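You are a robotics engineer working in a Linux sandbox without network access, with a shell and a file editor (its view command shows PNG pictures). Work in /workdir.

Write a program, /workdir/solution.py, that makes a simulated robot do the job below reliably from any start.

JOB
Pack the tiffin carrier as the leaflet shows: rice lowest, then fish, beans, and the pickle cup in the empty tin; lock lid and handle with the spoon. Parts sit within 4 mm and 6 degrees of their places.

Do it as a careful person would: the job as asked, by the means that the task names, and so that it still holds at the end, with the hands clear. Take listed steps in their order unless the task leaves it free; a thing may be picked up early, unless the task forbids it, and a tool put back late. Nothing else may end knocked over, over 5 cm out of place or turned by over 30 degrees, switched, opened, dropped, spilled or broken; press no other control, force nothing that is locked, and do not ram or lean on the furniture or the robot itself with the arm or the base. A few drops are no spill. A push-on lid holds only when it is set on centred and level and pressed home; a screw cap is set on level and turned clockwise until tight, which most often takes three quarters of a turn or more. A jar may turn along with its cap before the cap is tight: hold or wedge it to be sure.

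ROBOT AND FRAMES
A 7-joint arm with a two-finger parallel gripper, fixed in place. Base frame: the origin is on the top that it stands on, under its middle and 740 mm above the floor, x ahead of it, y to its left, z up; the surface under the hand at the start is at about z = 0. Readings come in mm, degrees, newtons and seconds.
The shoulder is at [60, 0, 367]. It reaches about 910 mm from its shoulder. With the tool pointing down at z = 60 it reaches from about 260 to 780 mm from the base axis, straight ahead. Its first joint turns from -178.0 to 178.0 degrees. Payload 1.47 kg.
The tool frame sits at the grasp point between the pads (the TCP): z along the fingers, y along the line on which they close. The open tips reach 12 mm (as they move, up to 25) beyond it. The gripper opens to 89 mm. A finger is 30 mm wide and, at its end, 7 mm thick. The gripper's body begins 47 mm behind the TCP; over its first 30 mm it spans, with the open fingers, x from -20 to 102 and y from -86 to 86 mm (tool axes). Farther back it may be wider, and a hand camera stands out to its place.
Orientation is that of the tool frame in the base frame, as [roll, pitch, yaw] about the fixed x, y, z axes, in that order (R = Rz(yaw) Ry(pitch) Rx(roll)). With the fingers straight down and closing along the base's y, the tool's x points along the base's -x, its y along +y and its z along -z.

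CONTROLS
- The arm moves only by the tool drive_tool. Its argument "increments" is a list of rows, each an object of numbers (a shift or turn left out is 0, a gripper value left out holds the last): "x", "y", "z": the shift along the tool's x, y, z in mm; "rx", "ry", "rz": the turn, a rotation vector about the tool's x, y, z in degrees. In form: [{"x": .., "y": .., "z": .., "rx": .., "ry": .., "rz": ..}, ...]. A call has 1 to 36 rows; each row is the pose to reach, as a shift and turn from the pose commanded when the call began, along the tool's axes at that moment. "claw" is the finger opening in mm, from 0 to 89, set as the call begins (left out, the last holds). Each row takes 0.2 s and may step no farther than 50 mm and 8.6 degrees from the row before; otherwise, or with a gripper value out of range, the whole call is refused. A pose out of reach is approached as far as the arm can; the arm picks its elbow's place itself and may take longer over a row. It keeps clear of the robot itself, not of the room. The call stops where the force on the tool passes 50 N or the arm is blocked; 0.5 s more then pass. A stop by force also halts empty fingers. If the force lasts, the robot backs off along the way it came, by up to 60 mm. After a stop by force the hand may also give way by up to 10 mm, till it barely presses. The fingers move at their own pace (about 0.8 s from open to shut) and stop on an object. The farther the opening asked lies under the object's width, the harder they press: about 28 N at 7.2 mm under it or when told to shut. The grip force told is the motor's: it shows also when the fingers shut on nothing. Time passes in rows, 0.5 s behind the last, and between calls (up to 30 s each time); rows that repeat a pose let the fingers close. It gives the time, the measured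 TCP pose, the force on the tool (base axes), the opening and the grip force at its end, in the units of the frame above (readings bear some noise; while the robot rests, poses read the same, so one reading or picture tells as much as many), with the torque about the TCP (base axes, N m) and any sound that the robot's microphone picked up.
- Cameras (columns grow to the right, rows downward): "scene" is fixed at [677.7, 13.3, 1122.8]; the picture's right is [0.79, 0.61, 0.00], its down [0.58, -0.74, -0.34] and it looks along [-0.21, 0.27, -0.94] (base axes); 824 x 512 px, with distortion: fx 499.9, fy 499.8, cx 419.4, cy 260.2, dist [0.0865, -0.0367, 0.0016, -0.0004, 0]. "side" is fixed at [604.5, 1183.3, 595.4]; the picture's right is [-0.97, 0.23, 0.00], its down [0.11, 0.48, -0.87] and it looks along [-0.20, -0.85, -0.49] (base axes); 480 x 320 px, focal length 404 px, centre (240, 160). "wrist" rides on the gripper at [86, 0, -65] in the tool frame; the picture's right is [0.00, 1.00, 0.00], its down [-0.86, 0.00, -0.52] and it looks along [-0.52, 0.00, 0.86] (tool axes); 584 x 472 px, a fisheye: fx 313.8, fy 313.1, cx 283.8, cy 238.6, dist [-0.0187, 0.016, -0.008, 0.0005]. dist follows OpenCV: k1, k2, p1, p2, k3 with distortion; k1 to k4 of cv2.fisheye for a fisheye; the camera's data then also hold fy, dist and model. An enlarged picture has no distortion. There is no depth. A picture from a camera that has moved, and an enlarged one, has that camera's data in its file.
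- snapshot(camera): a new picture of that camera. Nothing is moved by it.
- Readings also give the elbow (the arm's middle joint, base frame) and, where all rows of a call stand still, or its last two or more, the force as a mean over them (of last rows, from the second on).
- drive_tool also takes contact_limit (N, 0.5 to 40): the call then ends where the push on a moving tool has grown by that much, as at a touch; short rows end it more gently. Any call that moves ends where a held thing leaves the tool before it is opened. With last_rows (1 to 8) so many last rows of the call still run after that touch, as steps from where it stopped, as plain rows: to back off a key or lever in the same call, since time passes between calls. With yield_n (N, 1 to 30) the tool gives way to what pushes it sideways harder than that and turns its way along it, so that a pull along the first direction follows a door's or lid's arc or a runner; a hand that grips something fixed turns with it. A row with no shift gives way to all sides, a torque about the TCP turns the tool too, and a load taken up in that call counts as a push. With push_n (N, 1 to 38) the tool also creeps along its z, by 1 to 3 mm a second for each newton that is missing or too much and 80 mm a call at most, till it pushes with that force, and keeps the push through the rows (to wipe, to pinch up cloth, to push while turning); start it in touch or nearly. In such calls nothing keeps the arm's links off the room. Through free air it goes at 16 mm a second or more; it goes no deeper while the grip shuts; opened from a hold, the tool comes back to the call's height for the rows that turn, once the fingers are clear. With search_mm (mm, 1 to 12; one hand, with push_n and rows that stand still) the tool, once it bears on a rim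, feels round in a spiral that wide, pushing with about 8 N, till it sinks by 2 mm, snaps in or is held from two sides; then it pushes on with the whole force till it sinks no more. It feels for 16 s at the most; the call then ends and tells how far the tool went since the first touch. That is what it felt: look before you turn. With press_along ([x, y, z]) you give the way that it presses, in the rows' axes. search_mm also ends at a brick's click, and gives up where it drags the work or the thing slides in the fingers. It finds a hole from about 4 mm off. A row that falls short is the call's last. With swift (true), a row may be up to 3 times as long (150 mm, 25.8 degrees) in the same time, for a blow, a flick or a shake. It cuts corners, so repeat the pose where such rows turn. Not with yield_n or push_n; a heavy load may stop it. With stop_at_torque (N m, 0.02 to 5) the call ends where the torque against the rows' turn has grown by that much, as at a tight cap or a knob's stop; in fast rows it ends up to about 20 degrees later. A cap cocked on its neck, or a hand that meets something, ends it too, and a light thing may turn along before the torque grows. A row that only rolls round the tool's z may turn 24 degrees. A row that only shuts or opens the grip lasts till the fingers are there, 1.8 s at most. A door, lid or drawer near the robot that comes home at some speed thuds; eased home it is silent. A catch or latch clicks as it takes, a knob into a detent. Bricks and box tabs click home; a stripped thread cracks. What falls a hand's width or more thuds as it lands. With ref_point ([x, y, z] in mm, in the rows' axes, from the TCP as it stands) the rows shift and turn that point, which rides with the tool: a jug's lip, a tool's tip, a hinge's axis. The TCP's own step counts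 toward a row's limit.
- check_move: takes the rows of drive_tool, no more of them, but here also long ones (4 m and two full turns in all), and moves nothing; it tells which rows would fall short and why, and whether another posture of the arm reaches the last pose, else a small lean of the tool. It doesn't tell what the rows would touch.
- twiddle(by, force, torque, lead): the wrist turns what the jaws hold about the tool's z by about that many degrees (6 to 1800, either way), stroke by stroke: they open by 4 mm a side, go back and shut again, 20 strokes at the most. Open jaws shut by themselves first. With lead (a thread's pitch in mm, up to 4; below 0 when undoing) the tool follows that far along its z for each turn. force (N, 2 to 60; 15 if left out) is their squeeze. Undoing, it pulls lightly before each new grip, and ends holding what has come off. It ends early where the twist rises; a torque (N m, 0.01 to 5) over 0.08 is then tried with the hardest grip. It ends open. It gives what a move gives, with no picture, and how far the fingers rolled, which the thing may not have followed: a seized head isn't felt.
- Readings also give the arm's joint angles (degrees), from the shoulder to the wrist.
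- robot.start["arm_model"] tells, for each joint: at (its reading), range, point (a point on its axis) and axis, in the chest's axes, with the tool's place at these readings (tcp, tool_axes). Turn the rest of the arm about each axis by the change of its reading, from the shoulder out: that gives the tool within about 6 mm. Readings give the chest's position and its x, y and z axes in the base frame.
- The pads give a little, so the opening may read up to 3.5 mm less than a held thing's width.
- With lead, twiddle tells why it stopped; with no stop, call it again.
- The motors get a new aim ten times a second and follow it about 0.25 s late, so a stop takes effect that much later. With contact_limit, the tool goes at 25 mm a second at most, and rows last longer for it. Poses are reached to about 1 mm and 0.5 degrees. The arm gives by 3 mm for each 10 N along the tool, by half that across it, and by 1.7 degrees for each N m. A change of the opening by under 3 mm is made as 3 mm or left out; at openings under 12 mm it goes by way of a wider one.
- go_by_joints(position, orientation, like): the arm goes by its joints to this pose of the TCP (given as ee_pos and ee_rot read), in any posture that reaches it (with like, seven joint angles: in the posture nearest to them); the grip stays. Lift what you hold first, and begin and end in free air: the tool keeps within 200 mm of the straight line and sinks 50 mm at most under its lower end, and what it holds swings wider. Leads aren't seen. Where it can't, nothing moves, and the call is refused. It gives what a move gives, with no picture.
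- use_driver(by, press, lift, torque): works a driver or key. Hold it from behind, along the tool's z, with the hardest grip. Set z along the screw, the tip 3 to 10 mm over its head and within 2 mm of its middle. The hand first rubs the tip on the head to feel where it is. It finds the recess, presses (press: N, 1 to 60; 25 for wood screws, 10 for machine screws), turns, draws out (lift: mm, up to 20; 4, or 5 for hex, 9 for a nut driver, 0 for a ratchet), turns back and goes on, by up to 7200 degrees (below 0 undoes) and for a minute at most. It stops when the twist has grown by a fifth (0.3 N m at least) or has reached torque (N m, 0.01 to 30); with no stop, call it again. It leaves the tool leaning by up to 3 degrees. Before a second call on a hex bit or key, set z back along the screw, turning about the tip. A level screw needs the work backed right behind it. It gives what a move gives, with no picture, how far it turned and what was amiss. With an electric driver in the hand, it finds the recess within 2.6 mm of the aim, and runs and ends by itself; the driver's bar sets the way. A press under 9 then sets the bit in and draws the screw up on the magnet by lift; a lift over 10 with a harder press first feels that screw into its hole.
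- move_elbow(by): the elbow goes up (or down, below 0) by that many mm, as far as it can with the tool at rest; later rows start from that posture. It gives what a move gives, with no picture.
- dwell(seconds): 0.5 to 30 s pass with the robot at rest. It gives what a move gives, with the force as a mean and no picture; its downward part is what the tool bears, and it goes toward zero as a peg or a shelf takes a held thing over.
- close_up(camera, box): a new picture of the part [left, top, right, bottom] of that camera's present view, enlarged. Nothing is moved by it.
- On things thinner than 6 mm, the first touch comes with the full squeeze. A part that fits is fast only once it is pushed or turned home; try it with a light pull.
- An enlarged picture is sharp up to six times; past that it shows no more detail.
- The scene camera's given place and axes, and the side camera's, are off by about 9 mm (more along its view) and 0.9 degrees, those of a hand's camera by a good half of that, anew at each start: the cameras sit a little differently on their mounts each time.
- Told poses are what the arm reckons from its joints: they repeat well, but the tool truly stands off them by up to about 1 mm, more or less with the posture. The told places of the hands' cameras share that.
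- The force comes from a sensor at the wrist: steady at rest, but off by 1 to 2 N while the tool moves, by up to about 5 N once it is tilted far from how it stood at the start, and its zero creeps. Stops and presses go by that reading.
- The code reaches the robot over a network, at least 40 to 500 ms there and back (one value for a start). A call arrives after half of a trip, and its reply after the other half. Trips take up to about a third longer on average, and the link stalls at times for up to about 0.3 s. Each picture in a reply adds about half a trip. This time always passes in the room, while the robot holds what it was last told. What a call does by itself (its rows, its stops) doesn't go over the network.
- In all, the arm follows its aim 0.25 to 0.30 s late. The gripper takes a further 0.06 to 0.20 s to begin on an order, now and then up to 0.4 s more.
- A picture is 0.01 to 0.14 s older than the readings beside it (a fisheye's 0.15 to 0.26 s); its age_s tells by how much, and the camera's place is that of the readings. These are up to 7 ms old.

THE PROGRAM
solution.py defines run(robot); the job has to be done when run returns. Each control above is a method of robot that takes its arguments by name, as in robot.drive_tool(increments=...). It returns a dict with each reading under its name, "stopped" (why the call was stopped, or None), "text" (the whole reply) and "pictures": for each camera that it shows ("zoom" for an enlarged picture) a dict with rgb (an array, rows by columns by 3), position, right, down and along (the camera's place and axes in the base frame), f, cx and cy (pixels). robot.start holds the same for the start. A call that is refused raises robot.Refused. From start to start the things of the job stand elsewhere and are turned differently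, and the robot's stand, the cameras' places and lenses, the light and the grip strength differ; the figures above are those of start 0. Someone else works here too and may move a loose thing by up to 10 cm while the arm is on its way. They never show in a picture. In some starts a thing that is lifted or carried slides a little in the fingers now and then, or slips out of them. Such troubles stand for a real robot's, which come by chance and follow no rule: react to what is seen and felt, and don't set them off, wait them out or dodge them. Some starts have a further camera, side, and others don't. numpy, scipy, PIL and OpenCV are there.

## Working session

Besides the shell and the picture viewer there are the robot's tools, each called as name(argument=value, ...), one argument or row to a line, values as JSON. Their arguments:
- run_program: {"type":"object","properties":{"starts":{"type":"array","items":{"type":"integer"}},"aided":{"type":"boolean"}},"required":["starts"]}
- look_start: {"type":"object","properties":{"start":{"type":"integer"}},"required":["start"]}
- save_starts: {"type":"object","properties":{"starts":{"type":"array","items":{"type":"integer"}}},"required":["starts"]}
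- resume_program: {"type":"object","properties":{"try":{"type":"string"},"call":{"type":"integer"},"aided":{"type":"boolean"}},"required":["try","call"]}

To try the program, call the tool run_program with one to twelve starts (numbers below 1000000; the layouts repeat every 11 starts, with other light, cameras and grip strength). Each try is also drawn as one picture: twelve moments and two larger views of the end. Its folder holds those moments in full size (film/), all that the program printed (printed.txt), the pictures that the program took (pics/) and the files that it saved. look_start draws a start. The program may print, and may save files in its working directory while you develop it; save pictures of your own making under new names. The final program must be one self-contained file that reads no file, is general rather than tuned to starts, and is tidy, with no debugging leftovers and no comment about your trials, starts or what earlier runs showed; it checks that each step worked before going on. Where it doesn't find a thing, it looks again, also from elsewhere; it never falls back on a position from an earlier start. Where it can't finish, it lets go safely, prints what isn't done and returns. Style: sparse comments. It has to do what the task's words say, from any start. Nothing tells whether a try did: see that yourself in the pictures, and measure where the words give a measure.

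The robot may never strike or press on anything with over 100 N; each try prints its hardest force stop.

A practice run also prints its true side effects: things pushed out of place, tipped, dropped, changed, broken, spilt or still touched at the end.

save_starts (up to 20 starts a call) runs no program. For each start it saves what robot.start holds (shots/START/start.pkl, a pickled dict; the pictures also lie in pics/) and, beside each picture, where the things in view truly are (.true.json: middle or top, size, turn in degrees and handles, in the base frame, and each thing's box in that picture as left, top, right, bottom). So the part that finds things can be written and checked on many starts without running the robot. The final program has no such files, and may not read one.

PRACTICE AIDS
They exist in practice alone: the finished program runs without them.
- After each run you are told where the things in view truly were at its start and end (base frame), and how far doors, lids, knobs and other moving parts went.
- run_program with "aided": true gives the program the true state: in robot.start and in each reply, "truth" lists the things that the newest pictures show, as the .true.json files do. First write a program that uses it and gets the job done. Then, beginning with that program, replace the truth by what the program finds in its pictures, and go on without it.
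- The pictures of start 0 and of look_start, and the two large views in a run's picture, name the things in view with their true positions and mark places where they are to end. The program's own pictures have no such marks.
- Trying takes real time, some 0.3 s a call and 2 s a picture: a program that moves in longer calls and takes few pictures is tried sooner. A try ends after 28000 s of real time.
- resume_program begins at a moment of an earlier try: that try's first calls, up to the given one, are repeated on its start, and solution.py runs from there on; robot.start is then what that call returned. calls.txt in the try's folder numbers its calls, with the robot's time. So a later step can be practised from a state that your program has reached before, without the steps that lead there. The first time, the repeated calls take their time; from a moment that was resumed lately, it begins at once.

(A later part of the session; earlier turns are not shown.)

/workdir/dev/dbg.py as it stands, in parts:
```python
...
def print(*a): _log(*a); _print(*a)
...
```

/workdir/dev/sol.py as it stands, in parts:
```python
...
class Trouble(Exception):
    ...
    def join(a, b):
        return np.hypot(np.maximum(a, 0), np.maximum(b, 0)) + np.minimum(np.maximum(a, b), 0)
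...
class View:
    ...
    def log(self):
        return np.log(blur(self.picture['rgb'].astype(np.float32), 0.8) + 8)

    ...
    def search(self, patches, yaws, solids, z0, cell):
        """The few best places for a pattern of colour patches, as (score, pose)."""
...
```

```bash
cd /workdir; cat > dev/slips.py <<'E'
import glob,re,sys
from collections import Counter
takes=Counter(); outs=Counter()
for f in sorted(f for a in sys.argv[1:] for f in glob.glob(f'/workdir/runs/{a}*/log.txt')):
    cur=None; out=[]
    for l in open(f):
        m=re.match(r'\[(\d+) (\d+)\] (.*)',l)
        if not m: continue
        t=m[3]
        if t.startswith('take'): cur=t.split()[1]; takes[cur]+=1; t0=None; out.append(cur[0:2])
        if t.startswith('grasp'):
            if t0 is None: t0=int(m[2])
            d=float(re.search(r'd=([\d.]+)',t)[1])
            if d>5: out.append(f'[slide {d}]')
        if 'left the tool' in t:
            p=re.findall(r'\[([-\d., ]+)\]',t)[0]; outs[cur]+=1
            out.append(f'[OUT z={p.split(",")[2]}]')
    print(f[14:-8],' '.join(out))
print(takes,outs)
E
python3 dev/slips.py 018; sed -n '/take cup/,/take lid/p' runs/018_start21/log.txt | cut -c1-250;  sed -n '/take cup/,$p' runs/018_start16/log.txt | cut -c1-250 | head -24
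```

```text
018_start11 ri [slide 6.8] fi [slide 5.8] be em cu li ha sp
018_start12 ri fi be em cu li [OUT z= 236.4] li [OUT z= 148.1] li ha ha [OUT z= 296.4]
018_start13 ri fi be
018_start14 ri fi be be em cu li ha sp
018_start16 ri fi be be [slide 5.3] em cu cu cu cu cu cu cu cu cu
018_start17 ri fi be [slide 5.9] em cu li ha sp [OUT z= 227.5]
018_start18 ri fi [slide 7.3] be em cu li ha sp
018_start19 ri fi be em cu li ha sp
018_start20 ri fi be em em cu li ha sp
018_start21 ri fi fi be em cu cu cu cu cu cu li ha sp
018_start26 ri fi be be em cu li ha sp [slide 6.0] [slide 5.1]
Counter({'cup': 23, 'beans': 14, 'fish': 12, 'rice': 11, 'empty': 11, 'lid': 11, 'handle': 10, 'spoon': 8}) Counter({'lid': 2, 'handle': 1, 'spoon': 1})
[179 447] take cup polar [-16.5 508.5  29.  -13.5   0.    0. ] grip [  0.   0.  29. -30.   0. 180.]
[182 452] measure cup v75 0.69 [ 549.  -144.6    0.5    0. ] ([549.0, -144.0], 0.0, 93.0, 0)
[189 463] grasp cup v76 0.73 d=1.2 off [ 1.1  0.  -0.5  0.1 -0.3 -0. ] at [ 549.3 -144.7   19.7    0.     0.2    0.1] ([549.0, -144.0], 19.0, 93.0, 0) F [-0.4 -0.2  0.1] w 48.0
[191 472] measure frame v77 0.67 [368.8 171.2  -1.  104.4] ([369.0, 171.0], 0.0, -75.0, 0)
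[192 472] grasp cup v78 0.70 d=2.8 off [-1.  -0.9  0.6 -1.2 -0.8 -0.1] at [423.2 103.1 266.5 104.2   0.9  -0.7] ([424.0, 104.0], 267.0, -163.0, 0) F [-0.1 -0.1  0. ] w 48.0
[196 479] grasp cup v79 0.66 d=0.5 off [-0.6 -1.1  0.5 -1.6 -0.5 -0.1] at [369.7 171.3 222.  104.2  -0.3  -0.2] ([370.0, 172.0], 222.0, -163.0, 2) F [-0.6  0.2  0.8] w 48.0
[202 492]   ! drive_tool stopped in row 8: the force on the tool changed by as much as was asked; the commanded pose now lies on the row's line, as far along as the tool got [] [371.2, 171.4, 158.7] F [-0.5, 0.2, 2.3] w 48.0 q [-39.  -6.  68. 151.  1
[202 492] let go cup [ -0.3  -1.2 129.3  -0.1  -0.2  -0.1] F [-0.5  0.2  2.3] q [-39.  -6.  68. 151.  13.  32. -56.]
[206 501]    move_elbow [ -2. -29.  27. 138.  14.  69. -12.]
[207 501] measure frame v80 0.69 [368.2 171.8  -0.7 104.4] ([369.0, 171.0], 0.0, -75.0, 0)
[208 501] seat v81 0.58 [ 0.  -2.4 -0.  -0.1 -0.   0. ]
[208 501] take cup polar [ 29.  355.2 158.   45.3  -0.   -0.1] grip [  0.   0.  29. -30.   0. 180.]
[211 507] measure cup v82 0.62 [369.5 171.2 129.  104.4] ([371.0, 172.0], 129.0, -163.0, 0)
[215 513]   ! drive_tool stopped in row 8: the force on the tool changed by as much as was asked; the commanded pose now lies on the row's line, as far along as the tool got [] [368.6, 170.7, 180.2] F [-0.4, -0.3, 2.3] w 67.9 q [  6.  -8.  24. 152.  
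[215 513] Trouble: the fingers met something at the cup.
[218 518] measure frame v83 0.67 [368.  171.8  -0.8 104.4] ([369.0, 171.0], 0.0, -75.0, 0)
[219 518] seat v84 0.58 [ 0.  -2.7 -0.  -0.1 -0.   0. ]
[219 518] take cup polar [ 29.  355.2 158.   45.3  -0.1  -0.1] grip [  0.   0.  29. -30.   0. 180.]
[222 524] measure cup v85 0.61 [370.  172.3 129.5 104.4] ([371.0, 172.0], 129.0, -163.0, 0)
[223 527]   ! drive_tool stopped in row 8: the force on the tool changed by as much as was asked; the commanded pose now lies on the row's line, as far along as the tool got [] [370.3, 172.6, 180.0] F [-0.1, -0.5, 2.2] w 67.9 q [  8.  -7.  21. 152.  
[223 527] Trouble: the fingers met something at the cup.
[226 532] measure frame v86 0.69 [368.2 171.7  -0.6 104.4] ([369.0, 171.0], 0.0, -75.0, 0)
[227 532] seat v87 0.56 [ 0.2 -2.6 -0.1  0.1 -0.  -0. ]
[227 532] take cup polar [ 29.  355.4 157.9  45.3   0.    0.1] grip [  0.   0.  29. -30.   0. 180.]
[230 538] measure cup v88 0.60 [369.9 172.2 129.5 104.4] ([371.0, 172.0], 129.0, -163.0, 0)
[234 544]   ! drive_tool stopped in row 8: the force on the tool changed by as much as was asked; the commanded pose now lies on the row's line, as far along as the tool got [] [370.5, 172.2, 180.2] F [-0.7, -0.6, 2.1] w 67.9 q [ 10.  -6.  19. 151.  
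[234 544] Trouble: the fingers met something at the cup.
[237 550] measure frame v89 0.69 [368.2 171.9  -0.8 104.3] ([369.0, 171.0], 0.0, -75.0, 0)
[238 550] seat v90 0.56 [ 0.  -2.8 -0.  -0.1 -0.  -0. ]
[238 550] take cup polar [ 29.  355.5 158.   45.3  -0.1  -0.1] grip [  0.   0.  29. -30.   0. 180.]
[241 555] measure cup v91 0.61 [370.  172.2 129.4 104.3] ([371.0, 172.0], 129.0, -163.0, 0)
[245 561]   ! drive_tool stopped in row 8: the force on the tool changed by as much as was asked; the commanded pose now lies on the row's line, as far along as the tool got [] [369.8, 172.3, 180.0] F [-0.6, -0.4, 1.8] w 67.9 q [ 12.  -7.  17. 152.  
[245 561] Trouble: the fingers met something at the cup.
[248 567] measure frame v92 0.69 [368.1 172.   -0.8 104.4] ([369.0, 171.0], 0.0, -75.0, 0)
[249 567] seat v93 0.57 [-0.  -2.4 -0.   0.2 -0.  -0. ]
[249 567] take cup polar [ 29.1 355.3 158.   45.3   0.1   0.2] grip [  0.   0.  29. -30.   0. 180.]
[252 572] measure cup v94 0.60 [370.  172.3 129.5 104.4] ([371.0, 172.0], 129.0, -163.0, 0)
[256 578]   ! drive_tool stopped in row 8: the force on the tool changed by as much as was asked; the commanded pose now lies on the row's line, as far along as the tool got [] [369.7, 172.4, 180.0] F [-0.5, -0.4, 1.4] w 67.9 q [ 14.  -6.  15. 151.  
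[256 578] Trouble: the fingers met something at the cup.
[257 579]   ! drive_tool stopped in row 1: the force on the tool passed its limit at 50 N (the readings are from after the stop); the commanded pose is now the measured one [] [369.7, 172.3, 180.3] F [-0.4, -0.5, 2.1] w 67.9 q [ 14.  -6.  15. 151.   
[259 583] measure frame v95 0.69 [368.  171.6  -0.6 104.4] ([369.0, 171.0], 0.0, -75.0, 0)
[260 583] seat v96 0.57 [ 0.9 -0.8 -0.  -0.   0.1 -0. ]
[262 587] measure frame v97 0.70 [369.4 171.4  -0.3 104.3] ([369.0, 171.0], 0.0, -75.0, 0)
[264 587] search v98 fisheye lid 0.26 handle 0.62 spoon 0.87 rest 0.41 leaflet 0.06
[264 587] search v99 radial lid 0.83 handle 0.62 spoon 0.56 rest 0.20 leaflet 0.11
[264 587] survey {'frame': ([369.0, 171.0], 104)}
[267 604] search v100 fisheye lid 0.81
[268 604] measure lid v101 0.91 [ 267.8 -166.4    0.1   91.6] ([268.0, -167.0], 0.0, 92.0, 0)
[268 604] take lid polar [-38.7 266.2  39.   10.3   0.    0. ] grip [   0.   -0.   39. -120.    0.  180.]
[178 418] take cup polar [-11.7 455.4  29.   11.7   0.    0. ] grip [  0.   0.  29.   0.   0. 180.]
[181 424] measure cup v69 0.74 [506.  -92.3   0.1   0. ] ([506.0, -92.0], 0.0, 167.0, 0)
[185 431] grasp cup v70 0.77 d=0.5 off [-0.1  0.1  0.2 -0.7 -0.5 -0. ] at [505.2 -92.1  19.8   0.    0.5  -0.7] ([505.0, -92.0], 20.0, 167.0, 0) F [-0.3  0.1 -0.7] w 47.6
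[187 439] measure frame v71 0.75 [355.3 260.3  -0.1  68.9] ([355.0, 261.0], 0.0, -111.0, 0)
[188 439] grasp cup v72 0.76 d=2.3 off [-1.8  0.5  0.8 -0.3  1.6 -0. ] at [384.9 192.3 266.4  39.   -2.1   0.6] ([385.0, 193.0], 266.0, -154.0, 1) F [-0.2  0.5 -0.5] w 47.6
[192 446] grasp cup v73 0.76 d=0.3 off [-2.   0.6  0.7 -0.4  1.6 -0. ] at [354.8 260.1 222.2  39.2   0.4  -0.2] ([356.0, 261.0], 222.0, -154.0, 2) F [ 0.   0.4 -0.6] w 47.6
[198 460]   ! drive_tool stopped in row 9: the force on the tool changed by as much as was asked; the commanded pose now lies on the row's line, as far along as the tool got [] [357.3, 263.9, 159.3] F [-0.1, 0.6, -0.9] w 47.6 q [ 61.   6. -19. 142.  
[198 460] let go cup [  1.9  -0.2 129.7 -29.7   0.2  -0.2] F [-0.1  0.6 -0.9] q [ 61.   6. -19. 142.   4.  35.  -0.]
[202 468] measure frame v74 0.74 [355.  260.8  -0.1  69. ] ([355.0, 261.0], 0.0, -111.0, 0)
[203 468] seat v75 0.67 [ 3.1 -1.4 -0.   0.   0.   0. ]
[203 468] take cup polar [ 41.5 397.1 158.   -2.5   0.    0. ] grip [  0.   0.  29. -30.   0. 180.]
[206 474] measure cup v76 0.73 [356.8 262.6 129.5  69. ] ([357.0, 263.0], 129.0, -153.0, 0)
[210 481]   ! drive_tool stopped in row 8: the force on the tool changed by as much as was asked; the commanded pose now lies on the row's line, as far along as the tool got [] [356.9, 262.7, 180.5] F [-0.3, 0.0, 0.8] w 67.9 q [ 58.   1. -16. 143.   
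[210 481] Trouble: the fingers met something at the cup.
[213 487] measure frame v77 0.73 [355.  260.7   0.2  69. ] ([355.0, 261.0], 0.0, -111.0, 0)
[214 487] seat v78 0.64 [ 3.2 -1.3 -0.   0.   0.  -0. ]
[214 487] take cup polar [ 41.5 397.2 158.   -2.6   0.    0. ] grip [  0.   0.  29. -30.   0. 180.]
[217 493] measure cup v79 0.74 [356.9 262.9 129.3  69. ] ([357.0, 263.0], 129.0, -153.0, 0)
[221 500]   ! drive_tool stopped in row 8: the force on the tool changed by as much as was asked; the commanded pose now lies on the row's line, as far along as the tool got [] [357.6, 263.0, 180.3] F [0.0, -0.1, 0.2] w 67.9 q [ 55.   1. -13. 143.   
[221 500] Trouble: the fingers met something at the cup.
[224 506] measure frame v80 0.72 [354.8 260.8   0.1  69. ] ([355.0, 261.0], 0.0, -111.0, 0)
[225 506] seat v81 0.65 [ 2.9 -1.5 -0.   0.   0.   0. ]
[225 506] take cup polar [ 41.5 396.9 158.   -2.5   0.    0. ] grip [  0.   0.  29. -30.   0. 180.]
[228 512] measure cup v82 0.71 [356.8 262.8 129.3  69. ] ([357.0, 263.0], 129.0, -153.0, 0)
```

```bash
cd /workdir; sed -n '/take spoon/,$p' runs/018_start17/log.txt | cut -c1-250 | head -24; echo; sed -n '/take handle/,$p' runs/018_start12/log.txt | grep -v "search\|survey" | cut -c1-250 | head -24; echo; grep -B4 -A4 "missed" runs/018_start14/log.txt | cut -c1-250; grep -h "MOVED" runs/018*/log.txt | cut -c1-200
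```

```text
[269 695] take spoon polar [ -0.8 534.1  34.4  56.    7.8  -0.2] grip [ 74.3   0.   20.9   0.    8.  180. ]
[272 710]    move_elbow [ 22.  40. -22. 107.  12.  40. -60.]
[273 710] measure spoon v102 0.83 [551.9 -69.1  13.8  55.2   0.1  -0.1] ([553.0, -68.0], 15.0, 55.0, 0)
[280 723] grasp spoon v103 0.79 d=1.5 off [ 0.2  0.1 -0.2 -0.  -0.3  0.4] at [551.7 -68.7  33.7  54.8   0.2   0.1] ([553.0, -67.0], 35.0, 55.0, 0) F [ 0.1  0.1 -0.6] w 28.8
[282 733] measure frame v104 0.62 [470.1  60.6  -0.7 156.2] ([469.0, 60.0], 0.0, -24.0, 0)
[283 733] grasp spoon v105 0.76 d=1.1 off [ 0.4  0.3  0.1 -0.  -0.1  0.4] at [516.1 203.3 202.1 -23.7  -0.    0.1] ([518.0, 203.0], 203.0, -24.0, 0) F [ 0.2  0.  -0.5] w 28.8
[284 739]   ! drive_tool stopped in row 9: the held thing left the tool; the commanded pose is now the measured one [] [667.7, 55.1, 227.5] F [0.2, -0.2, -0.3] w 0.0 q [ 23.  42. -28.  77.  22.  74.  17.]
[284 739] Trouble: the arm was stopped.
[284 739] let go spoon [-109.1  -76.8  206.4  178.    -0.    -0.2] F [ 0.2 -0.2 -0.3] q [ 23.  42. -28.  77.  22.  74.  17.]
[288 747] measure frame v106 0.66 [468.5  59.2  -0.2 156.2] ([469.0, 60.0], 0.0, -24.0, 0)
[290 747] search v107 fisheye spoon 0.86 rest 0.91 leaflet 0.04
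[290 747] search v108 radial spoon 0.92 rest 0.49 leaflet 0.51
[290 747] survey {'frame': ([469.0, 59.0], 156), 'spoon': ([650.0, 44.0], 160)}
[292 762] search v109 fisheye spoon 0.86
[293 762] measure spoon v110 0.55 [651.9  50.2  -7.9 160.6  -4.    0.3] ([650.0, 51.0], 0.0, 160.0, 180)
[294 762] search v111 fisheye rest 0.59
[295 762] measure rest v112 0.76 [546.2 -78.1  -0.2  55.1] ([546.0, -78.0], 0.0, 55.0, 0)
[297 772] search v113 fisheye rest 0.89
[298 772] measure rest v114 0.85 [545.7 -78.   -0.3  55.1] ([546.0, -78.0], 0.0, 55.0, 0)
[298 772] Trouble: the spoon is out of reach.
[301 779] measure frame v115 0.66 [468.3  59.   -0.3 156.3] ([469.0, 60.0], 0.0, -24.0, 0)
[303 779] search v116 fisheye spoon 0.86 rest 0.91 leaflet 0.04
[303 779] search v117 radial spoon 0.91 rest 0.52 leaflet 0.55
[303 779] survey {'frame': ([468.0, 59.0], 156)}

[291 661] take handle polar [ 26.6 687.9  60.  -24.6   0.    0. ] grip [  0.   0.  60.   0.   0. 180.]
[294 667] measure handle v104 0.64 [675.7 307.9  -0.    1.8] ([676.0, 308.0], 0.0, -178.0, 0)
[300 678]   x check_grasp the handle slipped out
[300 678] Trouble: the handle slipped out.
[300 678] let go handle [  44.4 -402.3   24.  -136.1    0.     0.2] F [ 0.3 -0.4  3. ] q [ 18.  64.  15.  60. -16.  58.  31.]
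[304 690] measure frame v105 0.64 [441.5 -20.1   0.2 138. ] ([442.0, -19.0], 0.0, -42.0, 0)
[309 707] measure handle v109 0.64 [678.3 308.5  -0.1   2. ] ([679.0, 309.0], 0.0, -178.0, 0)
[309 707] take handle polar [ 26.5 691.   60.  -24.5   0.    0. ] grip [  0.   0.  60.   0.   0. 180.]
[312 713] measure handle v110 0.64 [678.8 309.2  -0.3   1.7] ([679.0, 309.0], 0.0, -178.0, 0)
[319 725] grasp handle v111 0.63 d=1.8 off [ 1.1 -0.4  0.7 -1.  -0.7  0.2] at [678.6 309.3  19.9   1.9   0.8  -0.5] ([679.0, 309.0], 20.0, -178.0, 0) F [ 0.4 -0.3 -1. ] w 16.8
[320 733]   ! drive_tool stopped in row 22: the held thing left the tool; the commanded pose is now the measured one ['heard: thud'] [473.6, 46.3, 296.4] F [-0.3, -0.2, 0.1] w 0.0 q [  2.  -9.   4. 132.   1.  55.  48.]
[320 733] Trouble: the arm was stopped.
[320 733] let go handle [  19.2  -71.4  235.8 -179.9   -0.3    0.1] F [-0.3 -0.2  0.1] q [  2.  -9.   4. 132.   1.  55.  48.]
[324 740] measure frame v112 0.63 [441.3 -20.2   0.1 138. ] ([442.0, -19.0], 0.0, -42.0, 0)
[329 756] measure handle v116 0.17 [451.7  40.    0.    4.5] ([470.0, 61.0], -4.0, 159.0, 96)
[330 756] measure handle v117 0.11 [103.1  37.    0.1 105.5] ([470.0, 61.0], -4.0, 159.0, 96)
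[332 763] measure frame v118 0.64 [441.4 -19.6  -0.4 138. ] ([442.0, -19.0], 0.0, -42.0, 0)
[336 778] measure frame v121 0.67 [440.6 -19.4   0.4 138.6] ([442.0, -19.0], 0.0, -42.0, 0)
[340 794] measure frame v124 0.74 [441.3 -21.4   0.3 138.1] ([442.0, -19.0], 0.0, -42.0, 0)
[342 794]   ** WRONG {'handle': ([168.0, -452.0], [470.0, 61.0])}
[345 809] measure handle v128 0.09 [ 58.1 -94.5   0.1  40.1] ([470.0, 61.0], -4.0, 159.0, 96)
[346 809] measure handle v129 0.13 [-213.  -356.2    0.1  154.8] ([470.0, 61.0], -4.0, 159.0, 96)
[348 816] measure frame v130 0.64 [441.6 -20.5   0.2 137.9] ([442.0, -19.0], 0.0, -42.0, 0)
[352 832] measure frame v133 0.68 [441.2 -19.    0.4 138.7] ([442.0, -19.0], 0.0, -42.0, 0)

[99 296] measure beans v40 0.86 [236.3  54.2   0.2  48. ] ([236.0, 54.0], 0.0, 48.0, 0)
[99 296] take beans polar [  6.3 213.8  55.4  41.7   9.    0. ] grip [  1.4 -47.4  55.4   0.    9.  180. ]
[103 309] measure beans v41 0.81 [236.5  54.1  -0.1  47.9] ([236.0, 54.0], 0.0, 48.0, 0)
[106 315]   ** MOVED beans ([236.0, 54.0], 0.0, 48.0, 0) -> ([255.0, 127.0], 0.0, 51.0, 0)
[109 323] Trouble: the fingers missed the beans.
[113 335] measure frame v42 0.68 [432.5 104.    0.1  40.9] ([432.0, 105.0], 0.0, 41.0, 0)
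[115 335] search v43 fisheye beans 0.28 empty 0.53 cup 0.55 lid 0.30 handle 0.77 spoon 0.92 rest 0.51 leaflet 0.04
[115 335] search v44 radial beans 0.81 empty 0.54 cup 0.59 lid 0.25 handle 0.94 spoon 0.92 rest 0.50 leaflet 0.86
[115 335] survey {'frame': ([432.0, 104.0], 41), 'beans': ([260.0, 124.0], 0)}
[98 274]   ** MOVED beans ([240.0, 75.0], 0.0, 47.0, 0) -> ([192.0, 1.0], 0.0, 47.0, 0)
[106 315]   ** MOVED beans ([236.0, 54.0], 0.0, 48.0, 0) -> ([255.0, 127.0], 0.0, 51.0, 0)
[98 240]   ** MOVED beans ([274.0, 75.0], 0.0, -93.0, 0) -> ([218.0, 126.0], 0.0, -90.0, 0)
[142 387]   ** MOVED empty ([565.0, 172.0], 0.0, 39.0, 0) -> ([481.0, 226.0], 0.0, 40.0, 0)
[67 196]   ** MOVED fish ([491.0, 418.0], 0.0, -95.0, 0) -> ([461.0, 472.0], 0.0, -98.0, 0)
[77 235]   ** MOVED fish ([705.0, -524.0], 0.0, -131.0, 0) -> ([612.0, -449.0], 0.0, -132.0, 0)
[77 235]   ** MOVED empty ([629.0, -368.0], 0.0, 158.0, 0) -> ([623.0, -349.0], 0.0, 155.0, 0)
[78 238]   ** MOVED fish ([612.0, -449.0], 0.0, -132.0, 0) -> ([608.0, -446.0], 0.0, -134.0, 0)
[96 288]   ** MOVED empty ([621.0, -346.0], 0.0, 155.0, 0) -> ([623.0, -339.0], 0.0, 156.0, 0)
[122 350]   ** MOVED beans ([410.0, -92.0], 0.0, 140.0, 0) -> ([376.0, -29.0], 0.0, 139.0, 0)
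```

```bash
cd /workdir; ls; wc -l src/*.py; cat src/a_geom.py src/b_shapes.py
```

```text
dev
pics
runs
shots
solution.py
src
start0
  106 src/a_geom.py
  111 src/b_shapes.py
  115 src/c_view.py
  103 src/d_fit.py
  151 src/e_plan.py
  102 src/f_arm.py
  570 src/g_job.py
 1258 total
"""Packs the tiffin carrier: rice, fish, beans, empty tin, pickle cup, lid, handle, spoon.

Lengths are in mm and angles in degrees. Poses are 4x4 matrices. A thing's own frame has
its origin under its middle and its x axis along its ears, uprights or length.
"""
from collections import namedtuple
from contextlib import suppress
from functools import cached_property
from itertools import product

import cv2
import numpy as np
from numpy.linalg import inv, norm
from scipy.ndimage import binary_opening
from scipy.optimize import least_squares
from scipy.spatial import ConvexHull
from scipy.spatial.transform import Rotation

RANDOM = np.random.default_rng(0)


class Trouble(Exception):
    """A step did not work and has to be begun again."""


# ------------------------------------------------------------------ poses and solids

def pose(x=0.0, y=0.0, z=0.0, yaw=0.0, pitch=0.0, roll=0.0):
    T = np.eye(4)
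    T[:3, :3] = Rotation.from_euler('ZYX', [yaw, pitch, roll], degrees=True).as_matrix()
    T[:3, 3] = x, y, z
    return T


def lifted(T, height):
    return pose(z=height) @ T


def twist(v):
    T = pose(*v[:3])
    T[:3, :3] = Rotation.from_rotvec(v[3:], degrees=True).as_matrix()
    return T


def untwist(T):
    return np.r_[T[:3, 3], Rotation.from_matrix(T[:3, :3]).as_rotvec(degrees=True)]


def apart(A, B):
    """Distance and angle between two poses."""
    v = untwist(inv(A) @ B)
    return norm(v[:3]), norm(v[3:])


def apply(T, points):
    return np.asarray(points, float) @ np.swapaxes(T[..., :3, :3], -1, -2) + T[..., None, :3, 3]


def unit(v):
    return v / norm(v, axis=-1, keepdims=True)


def heading(T):
    return np.degrees(np.arctan2(T[1, 0], T[0, 0]))


def wrap(angle, period=360):
    return (angle + period / 2) % period - period / 2


Solid = namedtuple('Solid', 'at half corner')


def box(x, y, z, corner=0.0, at=np.eye(4)):
    spans = np.array([x, y, z], float)
    return Solid(at @ pose(*spans.mean(1)), np.ptp(spans, axis=1) / 2, corner)


def drum(r, z, at=np.eye(4)):
    return box((-r, r), (-r, r), z, r, at)


def moved(solids, T):
    return [s._replace(at=T @ s.at) for s in solids]


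def circle(r, z, n=72, ry=None, x=0.0):
    a = np.linspace(0, 2 * np.pi, n + 1)
    return np.c_[x + r * np.cos(a), (ry or r) * np.sin(a), np.full(n + 1, z)]


def hull(solid):
    """Points on the top and bottom of a solid."""
    if solid.corner == solid.half[0]:
        return apply(solid.at, np.vstack([circle(solid.corner, z * solid.half[2], 12) for z in (-1, 1)]))
    return apply(solid.at, solid.half * list(product(np.linspace(-1, 1, 5), (-1, 0, 1), (-1, 1))))


def gap(solid, points):
    """Signed distance of points from a box with rounded corners."""
    q = np.abs((points - solid.at[:3, 3]) @ solid.at[:3, :3]) - solid.half

    def join(a, b):
        return np.hypot(np.maximum(a, 0), np.maximum(b, 0)) + np.minimum(np.maximum(a, b), 0)
    return join(join(q[..., 0] + solid.corner, q[..., 1] + solid.corner) - solid.corner, q[..., 2])


# ------------------------------------------------------------------ the things

def level(corners, z):
    return np.c_[corners, np.full(len(corners), z)]


def outline(path, bright=1, offset=0.0, step=2.0):
    """Edge samples (point, tangent, offset, bright); the surface lies left of the path."""
    path, rows = np.asarray(path, float), []
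    for a, b in zip(path, path[1:]):
        n = max(1, round(norm(b - a) / step))
        rows += [[*(a + (b - a) * (i + 0.5) / n), *(b - a) / norm(b - a), offset, bright] for i in range(n)]
    return np.array(rows)


def wire(path, radius, bright=1):
    return np.vstack([outline(path, bright, radius, 4), outline(path[::-1], bright, radius, 4)])


def shifted(edges, T):
    return np.c_[apply(T, edges[:, :3]), edges[:, 3:6] @ T[:3, :3].T, edges[:, 6:]]


def both_ends(*edges):
    edges = np.vstack(edges)
    return np.vstack([edges, shifted(edges, pose(yaw=180))])


def ears(z, start=(49.5, 50), outer=(61.2, 13.4), inner=(58.2, 10.5)):
    def bow(x0, x, y):
        return level([(x0, -y), (x, -y), (x, y), (x0, y)], z)
    return both_ends(outline(bow(start[0], *outer), step=1.5), outline(bow(start[1], *inner)[::-1], step=1.5))


def uprights():
    edges = [outline(level([(53.3, -3), (56.1, -3), (56.1, 3), (53.3, 3), (53.3, -3)], 211.3), step=1)]
    for x, s in product((53.3, 56.1), (-1, 1)):
        edges.append(outline([(x, 9 * s, 10), (x, 9 * s, 170)], 0, step=8))
        edges.append(outline([(x, 9 * s, 170), (x, 9 * s, 201), (x, 3 * s, 211.3)], 0))
        edges.append(outline([(x, 0, 190.4), (x, 6 * s, 190.4), (x, 6 * s, 197.2), (x, 0, 197.2)], 0))
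    return both_ends(*edges)


def bail():
    legs = [wire([(43.8, 11.4 * s, 12), (41.8, 11.6 * s, 31), (33.8, 4.3 * s, 53)], 1.7, 0) for s in (-1, 1)]
    end = shifted(outline(circle(7.2, 0, 24), 0), pose(31, 0, 52.5, pitch=90))
    return both_ends(*legs, end, outline([(-28, 8.5, 52.5), (28, 8.5, 52.5)], 0))


def band(r0, r1):
    return np.vstack([circle(r, 0, 48)[1:, :2] for r in np.linspace(r0, r1, 5)])


def field(x, y, mirror=False):
    points = np.array(list(product(np.linspace(*x, 25), np.linspace(*y, 5))))
    return np.vstack([points, -points]) if mirror else points


def tin(*patches):
    return Shape(np.vstack([wire(circle(48.65, 43.9), 1.4), ears(38.3)]),
                 [drum(50, (0, 44)), box((-61, 61), (-13, 13), (30, 37.5))],
                 [*patches, ('table', 45, band(54, 62))])


def sheet(z):
    return -95 + 148 * z / 265


# edges: for exact fits; solids: for clearance and hiding; patches: colours for the rough search.
Shape = namedtuple('Shape', 'edges solids patches turns', defaults=[(0,)])
BOWL, TIP = 72.4, -93.2
SPOON_SIDE = [(49, 4.6), (-85.5, 4.6), (TIP, 1.9)]
SHAPES = {
    'frame': Shape(np.vstack([outline(circle(59.9, 4.8), step=5), uprights()]),
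                   [drum(60, (0, 3)), *(box((x - 1.4, x + 1.4), (-9, 9), (0, 204)) for x in (-54.7, 54.7))],
                   [('pale', 4, band(5, 45)), ('pale', 4, band(52, 57)), ('table', 4, band(64, 72))]),
    'rice': tin(('pale', 45, band(5, 44)), ('busy', 35, band(3, 25))),
    'fish': tin(('red', 45, band(5, 42))),
    'beans': tin(('green', 45, band(5, 42))),
    'empty': tin(('pale', 45, band(28, 46)), ('plain', 35, band(2, 20))),
    'cup': Shape(wire(circle(22.9, 29, 48), 1.1), [drum(24, (0, 29))],
                 [('red', 30, band(2, 17)), ('table', 30, band(28, 36))]),
    'lid': Shape(np.vstack([outline(circle(50.1, 10), step=4), ears(10.3)]),
                 [drum(50, (0, 9)), box((-61, 61), (-13, 13), (4, 9.5)), drum(9, (9, 25))],
                 [('pale', 10, band(18, 46)), ('dark', 22, band(1, 5)), ('table', 10, band(54, 62))]),
    'handle': Shape(np.vstack([ears(11.6, (0, 0), (61, 13.1), (58.2, 10.8)), bail()]),
                    [box((-61, 61), (-13, 13), (0, 11)), drum(8.6, (-31, 31), pose(z=52.5, pitch=90))],
                    [('dark', 55, field((-28, 28), (-3, 3))), ('table', 12, field((-55, 55), (26, 34), True)),
                     ('busy', 12, field((45, 60), (-12, 12), True)), ('table', 12, field((68, 76), (-12, 12), True))],
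                    range(0, 180, 8)),
    'spoon': Shape(np.vstack([*(outline(circle(22.6 * k, 8, 48, 15.1 * k, BOWL), 0, step=9) for k in (1, 0.93)),
                              outline(level(SPOON_SIDE + [(x, -y) for x, y in SPOON_SIDE[::-1]], 7.5), 0, step=5)]),
                   [box((-94, 50), (-4.5, 4.5), (5, 7)), box((50, 94), (-15, 15), (0, 7), 15)],
                   [('pale', 8, field((58, 86), (-7, 7))), ('pale', 8, field((-88, 48), (-1.5, 1.5))),
                    ('unpale', 8, field((-45, 45), (10, 16), True)), ('table', 8, field((-90, 90), (26, 32), True))],
                   range(0, 360, 4)),
    'rest': Shape(both_ends(outline(level([(50, -19.8), (60, -19.8), (60, 19.8), (50, 19.8), (50, -19.8)], 18.8), 0)),
                  [box((-62.5, 62.5), (-20, 20), (0, 4)), *(box((x - 5, x + 5), (-20, 20), (0, 19.5)) for x in (-55, 55))],
                  [('brown', 10, field((-56, 56), (9, 16), True)), ('table', 10, field((-56, 56), (28, 34), True)),
                   ('table', 10, field((70, 78), (-18, 18), True))],
                  range(0, 180, 6)),
    'leaflet': Shape(None, [box((-215, 215), (-8, 8), (0, 308), at=pose(y=-95, roll=-29.2)),
                            box((-215, 215), (-40, 4), (0, 268), at=pose(y=97, roll=9.4))],
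                     [*((colour, z, field((-200, 200), (sheet(z) - 3, sheet(z) + 3)))
                        for colour, z in (('pale', 10), ('print', 70), ('print', 150), ('pale', 255))),
                      ('table', 0, field((-200, 200), (-115, -105))),
                      *(('unpale', 60, field((s * 220, s * 235), (sheet(60) - 25, sheet(60) + 25))) for s in (-1, 1))],
                     range(0, 360, 4)),
}
```

```bash
cd /workdir; cat src/c_view.py
```

```text
# ------------------------------------------------------------------ pictures

UNSEEN = 0.4


def soft(x, width):
    return 0.5 + 0.5 * np.tanh(x / width)


def blur(image, sigma):
    return cv2.GaussianBlur(image, (0, 0), sigma)


def sample(image, uv, outside=0.0):
    uv = np.clip(uv, -9, 9999).astype(np.float32)
    return cv2.remap(image, uv[..., 0], uv[..., 1], cv2.INTER_LINEAR, borderValue=outside)


def plan_grid(cell):
    return np.meshgrid(np.arange(-250, 1000, cell), np.arange(-900, 1000, cell))


class View:
    """A picture with its camera, and the solids that stand in the way of it."""

    def __init__(self, picture, correction=np.eye(4), blockers=()):
        self.picture, self.blockers = picture, list(blockers)
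        self.told = pose(*picture['position'])
        self.told[:3, :3] = Rotation.from_matrix(np.c_[picture['right'], picture['down'], picture['along']]).as_matrix()
        self.camera = self.told @ correction
        self.size = np.array(picture['rgb'].shape[1::-1])

    def project(self, points, camera=None):
        p, camera = self.picture, self.camera if camera is None else camera
        X = (points - camera[:3, 3]) @ camera[:3, :3]
        xy = X[..., :2] / np.maximum(X[..., 2:], 1e-3)
        r, k = np.maximum(norm(xy, axis=-1, keepdims=True), 1e-9), p.get('dist')
        if k is not None and p.get('model') == 'fisheye':
            a = np.arctan(r)
            xy = xy / r * a * np.polyval([*k[3::-1], 1], a * a)
        elif k is not None:
            xy = xy * np.polyval([k[1], k[0], 1], np.minimum(r, 1.3) ** 2)
        return xy * [p['f'], p.get('fy', p['f'])] + [p['cx'], p['cy']]

    def sees(self, points, solids=()):
        uv = self.project(points)
        ray = self.camera[:3, 3] - points
        length = norm(ray, axis=1, keepdims=True)
        trail = points[:, None] + (ray / length)[:, None] * np.geomspace(1.5, length, 48, axis=1)
        clear = ((uv > 4) & (uv < self.size - 5)).all(1)
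        for solid in [*solids, *self.blockers]:
            clear &= gap(solid, trail).min(1) > -0.7
        return clear

    @cached_property
    def log(self):
        return np.log(blur(self.picture['rgb'].astype(np.float32), 0.8) + 8)

    @cached_property
    def colours(self):
        """How well each pixel matches each colour; the table sets white balance and exposure."""
        red, light, blue = np.moveaxis(self.log, 2, 0)
        green, warm = light - (red + blue) / 2, (red - blue) / 2
        table = (green > 0.14) & (np.abs(warm) < 0.2)
        if table.any():
            warm, light = warm - np.median(warm[table]), light - np.median(light[table])
        detail = blur(np.abs(light - blur(light, 2)), 2)
        noise = np.median(detail[table]) if table.any() else 0.0
        grey = soft(0.12 - green, 0.04) * soft(0.26 - warm, 0.06)
        maps = dict(table=soft(green - 0.11, 0.04) * soft(0.14 - warm, 0.05),
                    pale=grey * soft(light + 0.3, 0.12),
                    dark=soft(0.16 - green, 0.06) * soft(0.3 - warm, 0.08) * soft(-0.3 - light, 0.15),
                    red=soft(warm - 0.5, 0.12) * soft(0.25 - green, 0.1),
                    brown=soft(warm - 0.25, 0.08) * soft(0.15 - green, 0.06),
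                    green=soft(green - 0.18, 0.08) * soft(warm - 0.13, 0.05),
                    busy=soft(detail - noise - 0.012, 0.012))
        maps.update(unpale=1 - maps['pale'], plain=1 - maps['busy'],
                    print=maps['pale'] * np.minimum(1, 2.5 * blur(maps['busy'], 8)))
        return maps

    def table_sides(self):
        """The edges of the table top as rows (a, b, c): a x + b y + c is how far a point lies beyond."""
        x, y = plan_grid(8)
        green = sample(self.colours['table'], self.project(np.dstack([x, y, 0 * x]))) > 0.5
        green = binary_opening(green, iterations=3)
        return ConvexHull(np.c_[x[green], y[green]]).equations

    def search(self, patches, yaws, solids, z0, cell):
        """The few best places for a pattern of colour patches, as (score, pose)."""
        hidden = np.zeros(self.size[::-1], np.uint8)
        for solid in [*solids, *self.blockers]:
            uv = np.clip(self.project(hull(solid)), -2000, 2000).astype(np.int32)
            cv2.fillConvexPoly(hidden, cv2.convexHull(uv), 1)
        x, y = plan_grid(cell)
        plans = [sample(np.where(hidden, UNSEEN, self.colours[colour]).astype(np.float32),
                        self.project(np.dstack([x, y, np.full(x.shape, z0 + z)])), UNSEEN) for colour, z, _ in patches]
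        best, turn = np.zeros(x.shape, np.float32), np.zeros(x.shape)
        for yaw in yaws:
            score = 1.0
            for plan, (_, _, points) in zip(plans, patches):
                cells = np.rint(points @ pose(yaw=yaw)[:2, :2].T / cell).astype(int)
                n = np.abs(cells).max()
                kernel = np.zeros((2 * n + 1, 2 * n + 1), np.float32)
                np.add.at(kernel, (cells[:, 1] + n, cells[:, 0] + n), 1 / len(cells))
                score = score * cv2.filter2D(plan, -1, kernel)
            turn[score > best] = yaw
            best = np.maximum(best, score)
        found = []
        for _ in range(4):
            i = np.unravel_index(best.argmax(), best.shape)
            found.append((float(best[i]), pose(x[i], y[i], z0, turn[i])))
            best[np.hypot(x - x[i], y - y[i]) < 60] = 0
        return found
```

```bash
cd /workdir; cat src/d_fit.py
```

```text
# ------------------------------------------------------------------ exact fits to edges

Fit = namedtuple('Fit', 'pose support edges pixels')
FLAT = np.array([1, 1, 0, 0, 0, 1.0])


def trace(view, edges):
    """Pixel, outward normal and pixels per mm of edge samples given in the base frame."""
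    uv = view.project(edges[:, :3])
    along = view.project(edges[:, :3] + 0.1 * edges[:, 3:6]) - uv
    normal = along[:, ::-1] * [-1, 1] / (norm(along, axis=1, keepdims=True) + 1e-9)
    scale = view.picture['f'] / ((edges[:, :3] - view.camera[:3, 3]) @ view.camera[:3, 2])
    return uv + normal * (scale * edges[:, 6])[:, None], normal, scale


def crossings(view, uv, normal, bright, span):
    """Strength and exact place of the edges met along each normal, for steps from -span to span."""
    steps = np.arange(-span - 2, span + 3)
    line = uv[:, None] + steps[:, None] * normal[:, None]
    side = (normal[:, ::-1] * [1, -1])[:, None]
    log = np.mean([sample(view.log, line + k * side, (4, 4, 4)) for k in (-3, -1.5, 0, 1.5, 3)], 0)
    metal = 2 * log.min(2) - 1.2 * log.max(2)
    change = norm(log[:, :-2] - log[:, 2:], axis=2) / np.sqrt(3)
    rise = np.where(bright[:, None] > 0, np.maximum(metal[:, :-2] - metal[:, 2:], 0.25 * change), change)
    a, b, c = rise[:, :-2], rise[:, 1:-1], rise[:, 2:]
    peak = (b > a) & (b >= c)
    return peak * b ** 2 / (b ** 2 + 0.05 ** 2), steps[2:-2] + peak * (c - a) / (4 * b - 2 * a - 2 * c + 1e-9)


def fit(view, edges, solids, guess, spread, pivot=None):
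    """Moves a model from its guessed pose onto the picture's edges.

    spread: how far it may be off along and about the axes of pivot (its own, if none).
    """
    pivot, spread = guess if pivot is None else pivot, np.array(spread, float)
    edges = edges[view.sees(apply(guess, edges[:, :3]), moved(solids, guess))]
    if len(edges) < 25:
        return Fit(guess, 0.0, edges[:0], np.zeros((0, 2)))
    rows, state = np.arange(len(edges)), np.zeros(6)

    def placed(s):
        return pivot @ twist(s * spread) @ inv(pivot) @ guess

    for width in (1, 0.6, 0.35, 0.2, 0.1, 0, 0, 0, 0):
        uv, normal, scale = trace(view, shifted(edges, placed(state)))
        slope = np.stack([((trace(view, shifted(edges, placed(state + 0.01 * e)))[0] - uv) * normal).sum(1) * 100
                          for e in np.eye(6)], 1)
        play = width * np.median(norm(slope, axis=1))
        slack = max(0.3 * play, 0.3 * np.median(scale), 1.0)
        span = int(3 * (play + slack)) + 2
        strength, place = crossings(view, uv, normal, edges[:, 7], span)
        if width:
            near = np.zeros_like(strength)
            for k in range(-int(2 * slack), int(2 * slack) + 1):
                near = np.maximum(near, np.roll(strength, k, 1) * np.exp(-0.5 * (k / slack) ** 2))
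            tries = RANDOM.normal(size=(2500, 6)) * width * (spread > 0)
            tries[0] = 0
            score = near[rows, np.clip(np.rint(tries @ slope.T).astype(int) + span, 0, 2 * span)].mean(1)
            state = state + tries[np.argmax(score - 0.002 * ((state + tries) ** 2).sum(1))]
        else:
            weight = strength * np.exp(-0.5 * (place / slack) ** 2)
            pick = weight.argmax(1)
            weight, miss = weight[rows, pick], place[rows, pick]
            weighted = slope.T * weight / (8 * slack ** 2)
            state = state + np.linalg.solve(weighted @ slope + np.eye(6), weighted @ miss - state)
    good = weight > 0.3
    return Fit(placed(state), weight.mean(), edges[good], (uv + normal * miss[:, None])[good])


def fit_any_turn(view, edges, solids, guess):
    """As fit, for a round thing whose turn is not known."""
    on_circles = np.abs((edges[:, :2] * edges[:, 3:5]).sum(1)) + np.abs(edges[:, 5]) < 1e-6
    centred = fit(view, edges[on_circles], solids, guess, [8, 8, 0, 0, 0, 0]).pose

    def support(T):
        model = shifted(edges, T)
        model = model[view.sees(model[:, :3], moved(solids, T))]
        if len(model) < 25:
            return 0.0
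        uv, normal, scale = trace(view, model)
        span = int(np.median(scale)) + 1
        strength, place = crossings(view, uv, normal, model[:, 7], span)
        return (strength * np.exp(-(place / span) ** 2)).max(1).mean()
    turns = sorted((centred @ pose(yaw=yaw) for yaw in range(0, 180, 3)), key=support)
    return max((fit(view, edges, solids, T, 2 * FLAT) for T in turns[-3:]), key=lambda f: f.support)



def fit_best(view, shape, guesses, spread, pivot):
    """The best fit from several guesses, the likeliest first; pivot is given in the thing's frame."""
    results = [fit(view, shape.edges, shape.solids, T, spread, T @ pivot) for T in guesses]
    best = max(results, key=lambda r: r.support - np.dot([0.003, 0.008], apart(guesses[0], r.pose)))
    return fit(view, shape.edges, shape.solids, best.pose, np.minimum(spread, 1), best.pose @ pivot)


def spoon_lies(view, guess):
    """Ways in which a spoon that looks like the guess can lie: on its rest, across it or on the table."""
    eye, ends = view.camera[:3, 3], apply(guess, [(BOWL, 0, 7), (TIP, 0, 7)])
    for heights in ((21, 21), (7, 2), (11, 2), (7, 22), (7, 45), (21, 2), (32, 6)):
        bowl, tip = eye + (ends - eye) * ((heights - eye[2]) / (ends[:, 2] - eye[2]))[:, None]
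        x, y, z = unit(bowl - tip)
        yield pose(*bowl, *np.degrees([np.arctan2(y, x), -np.arcsin(z)])) @ pose(-BOWL, 0, -7)
```

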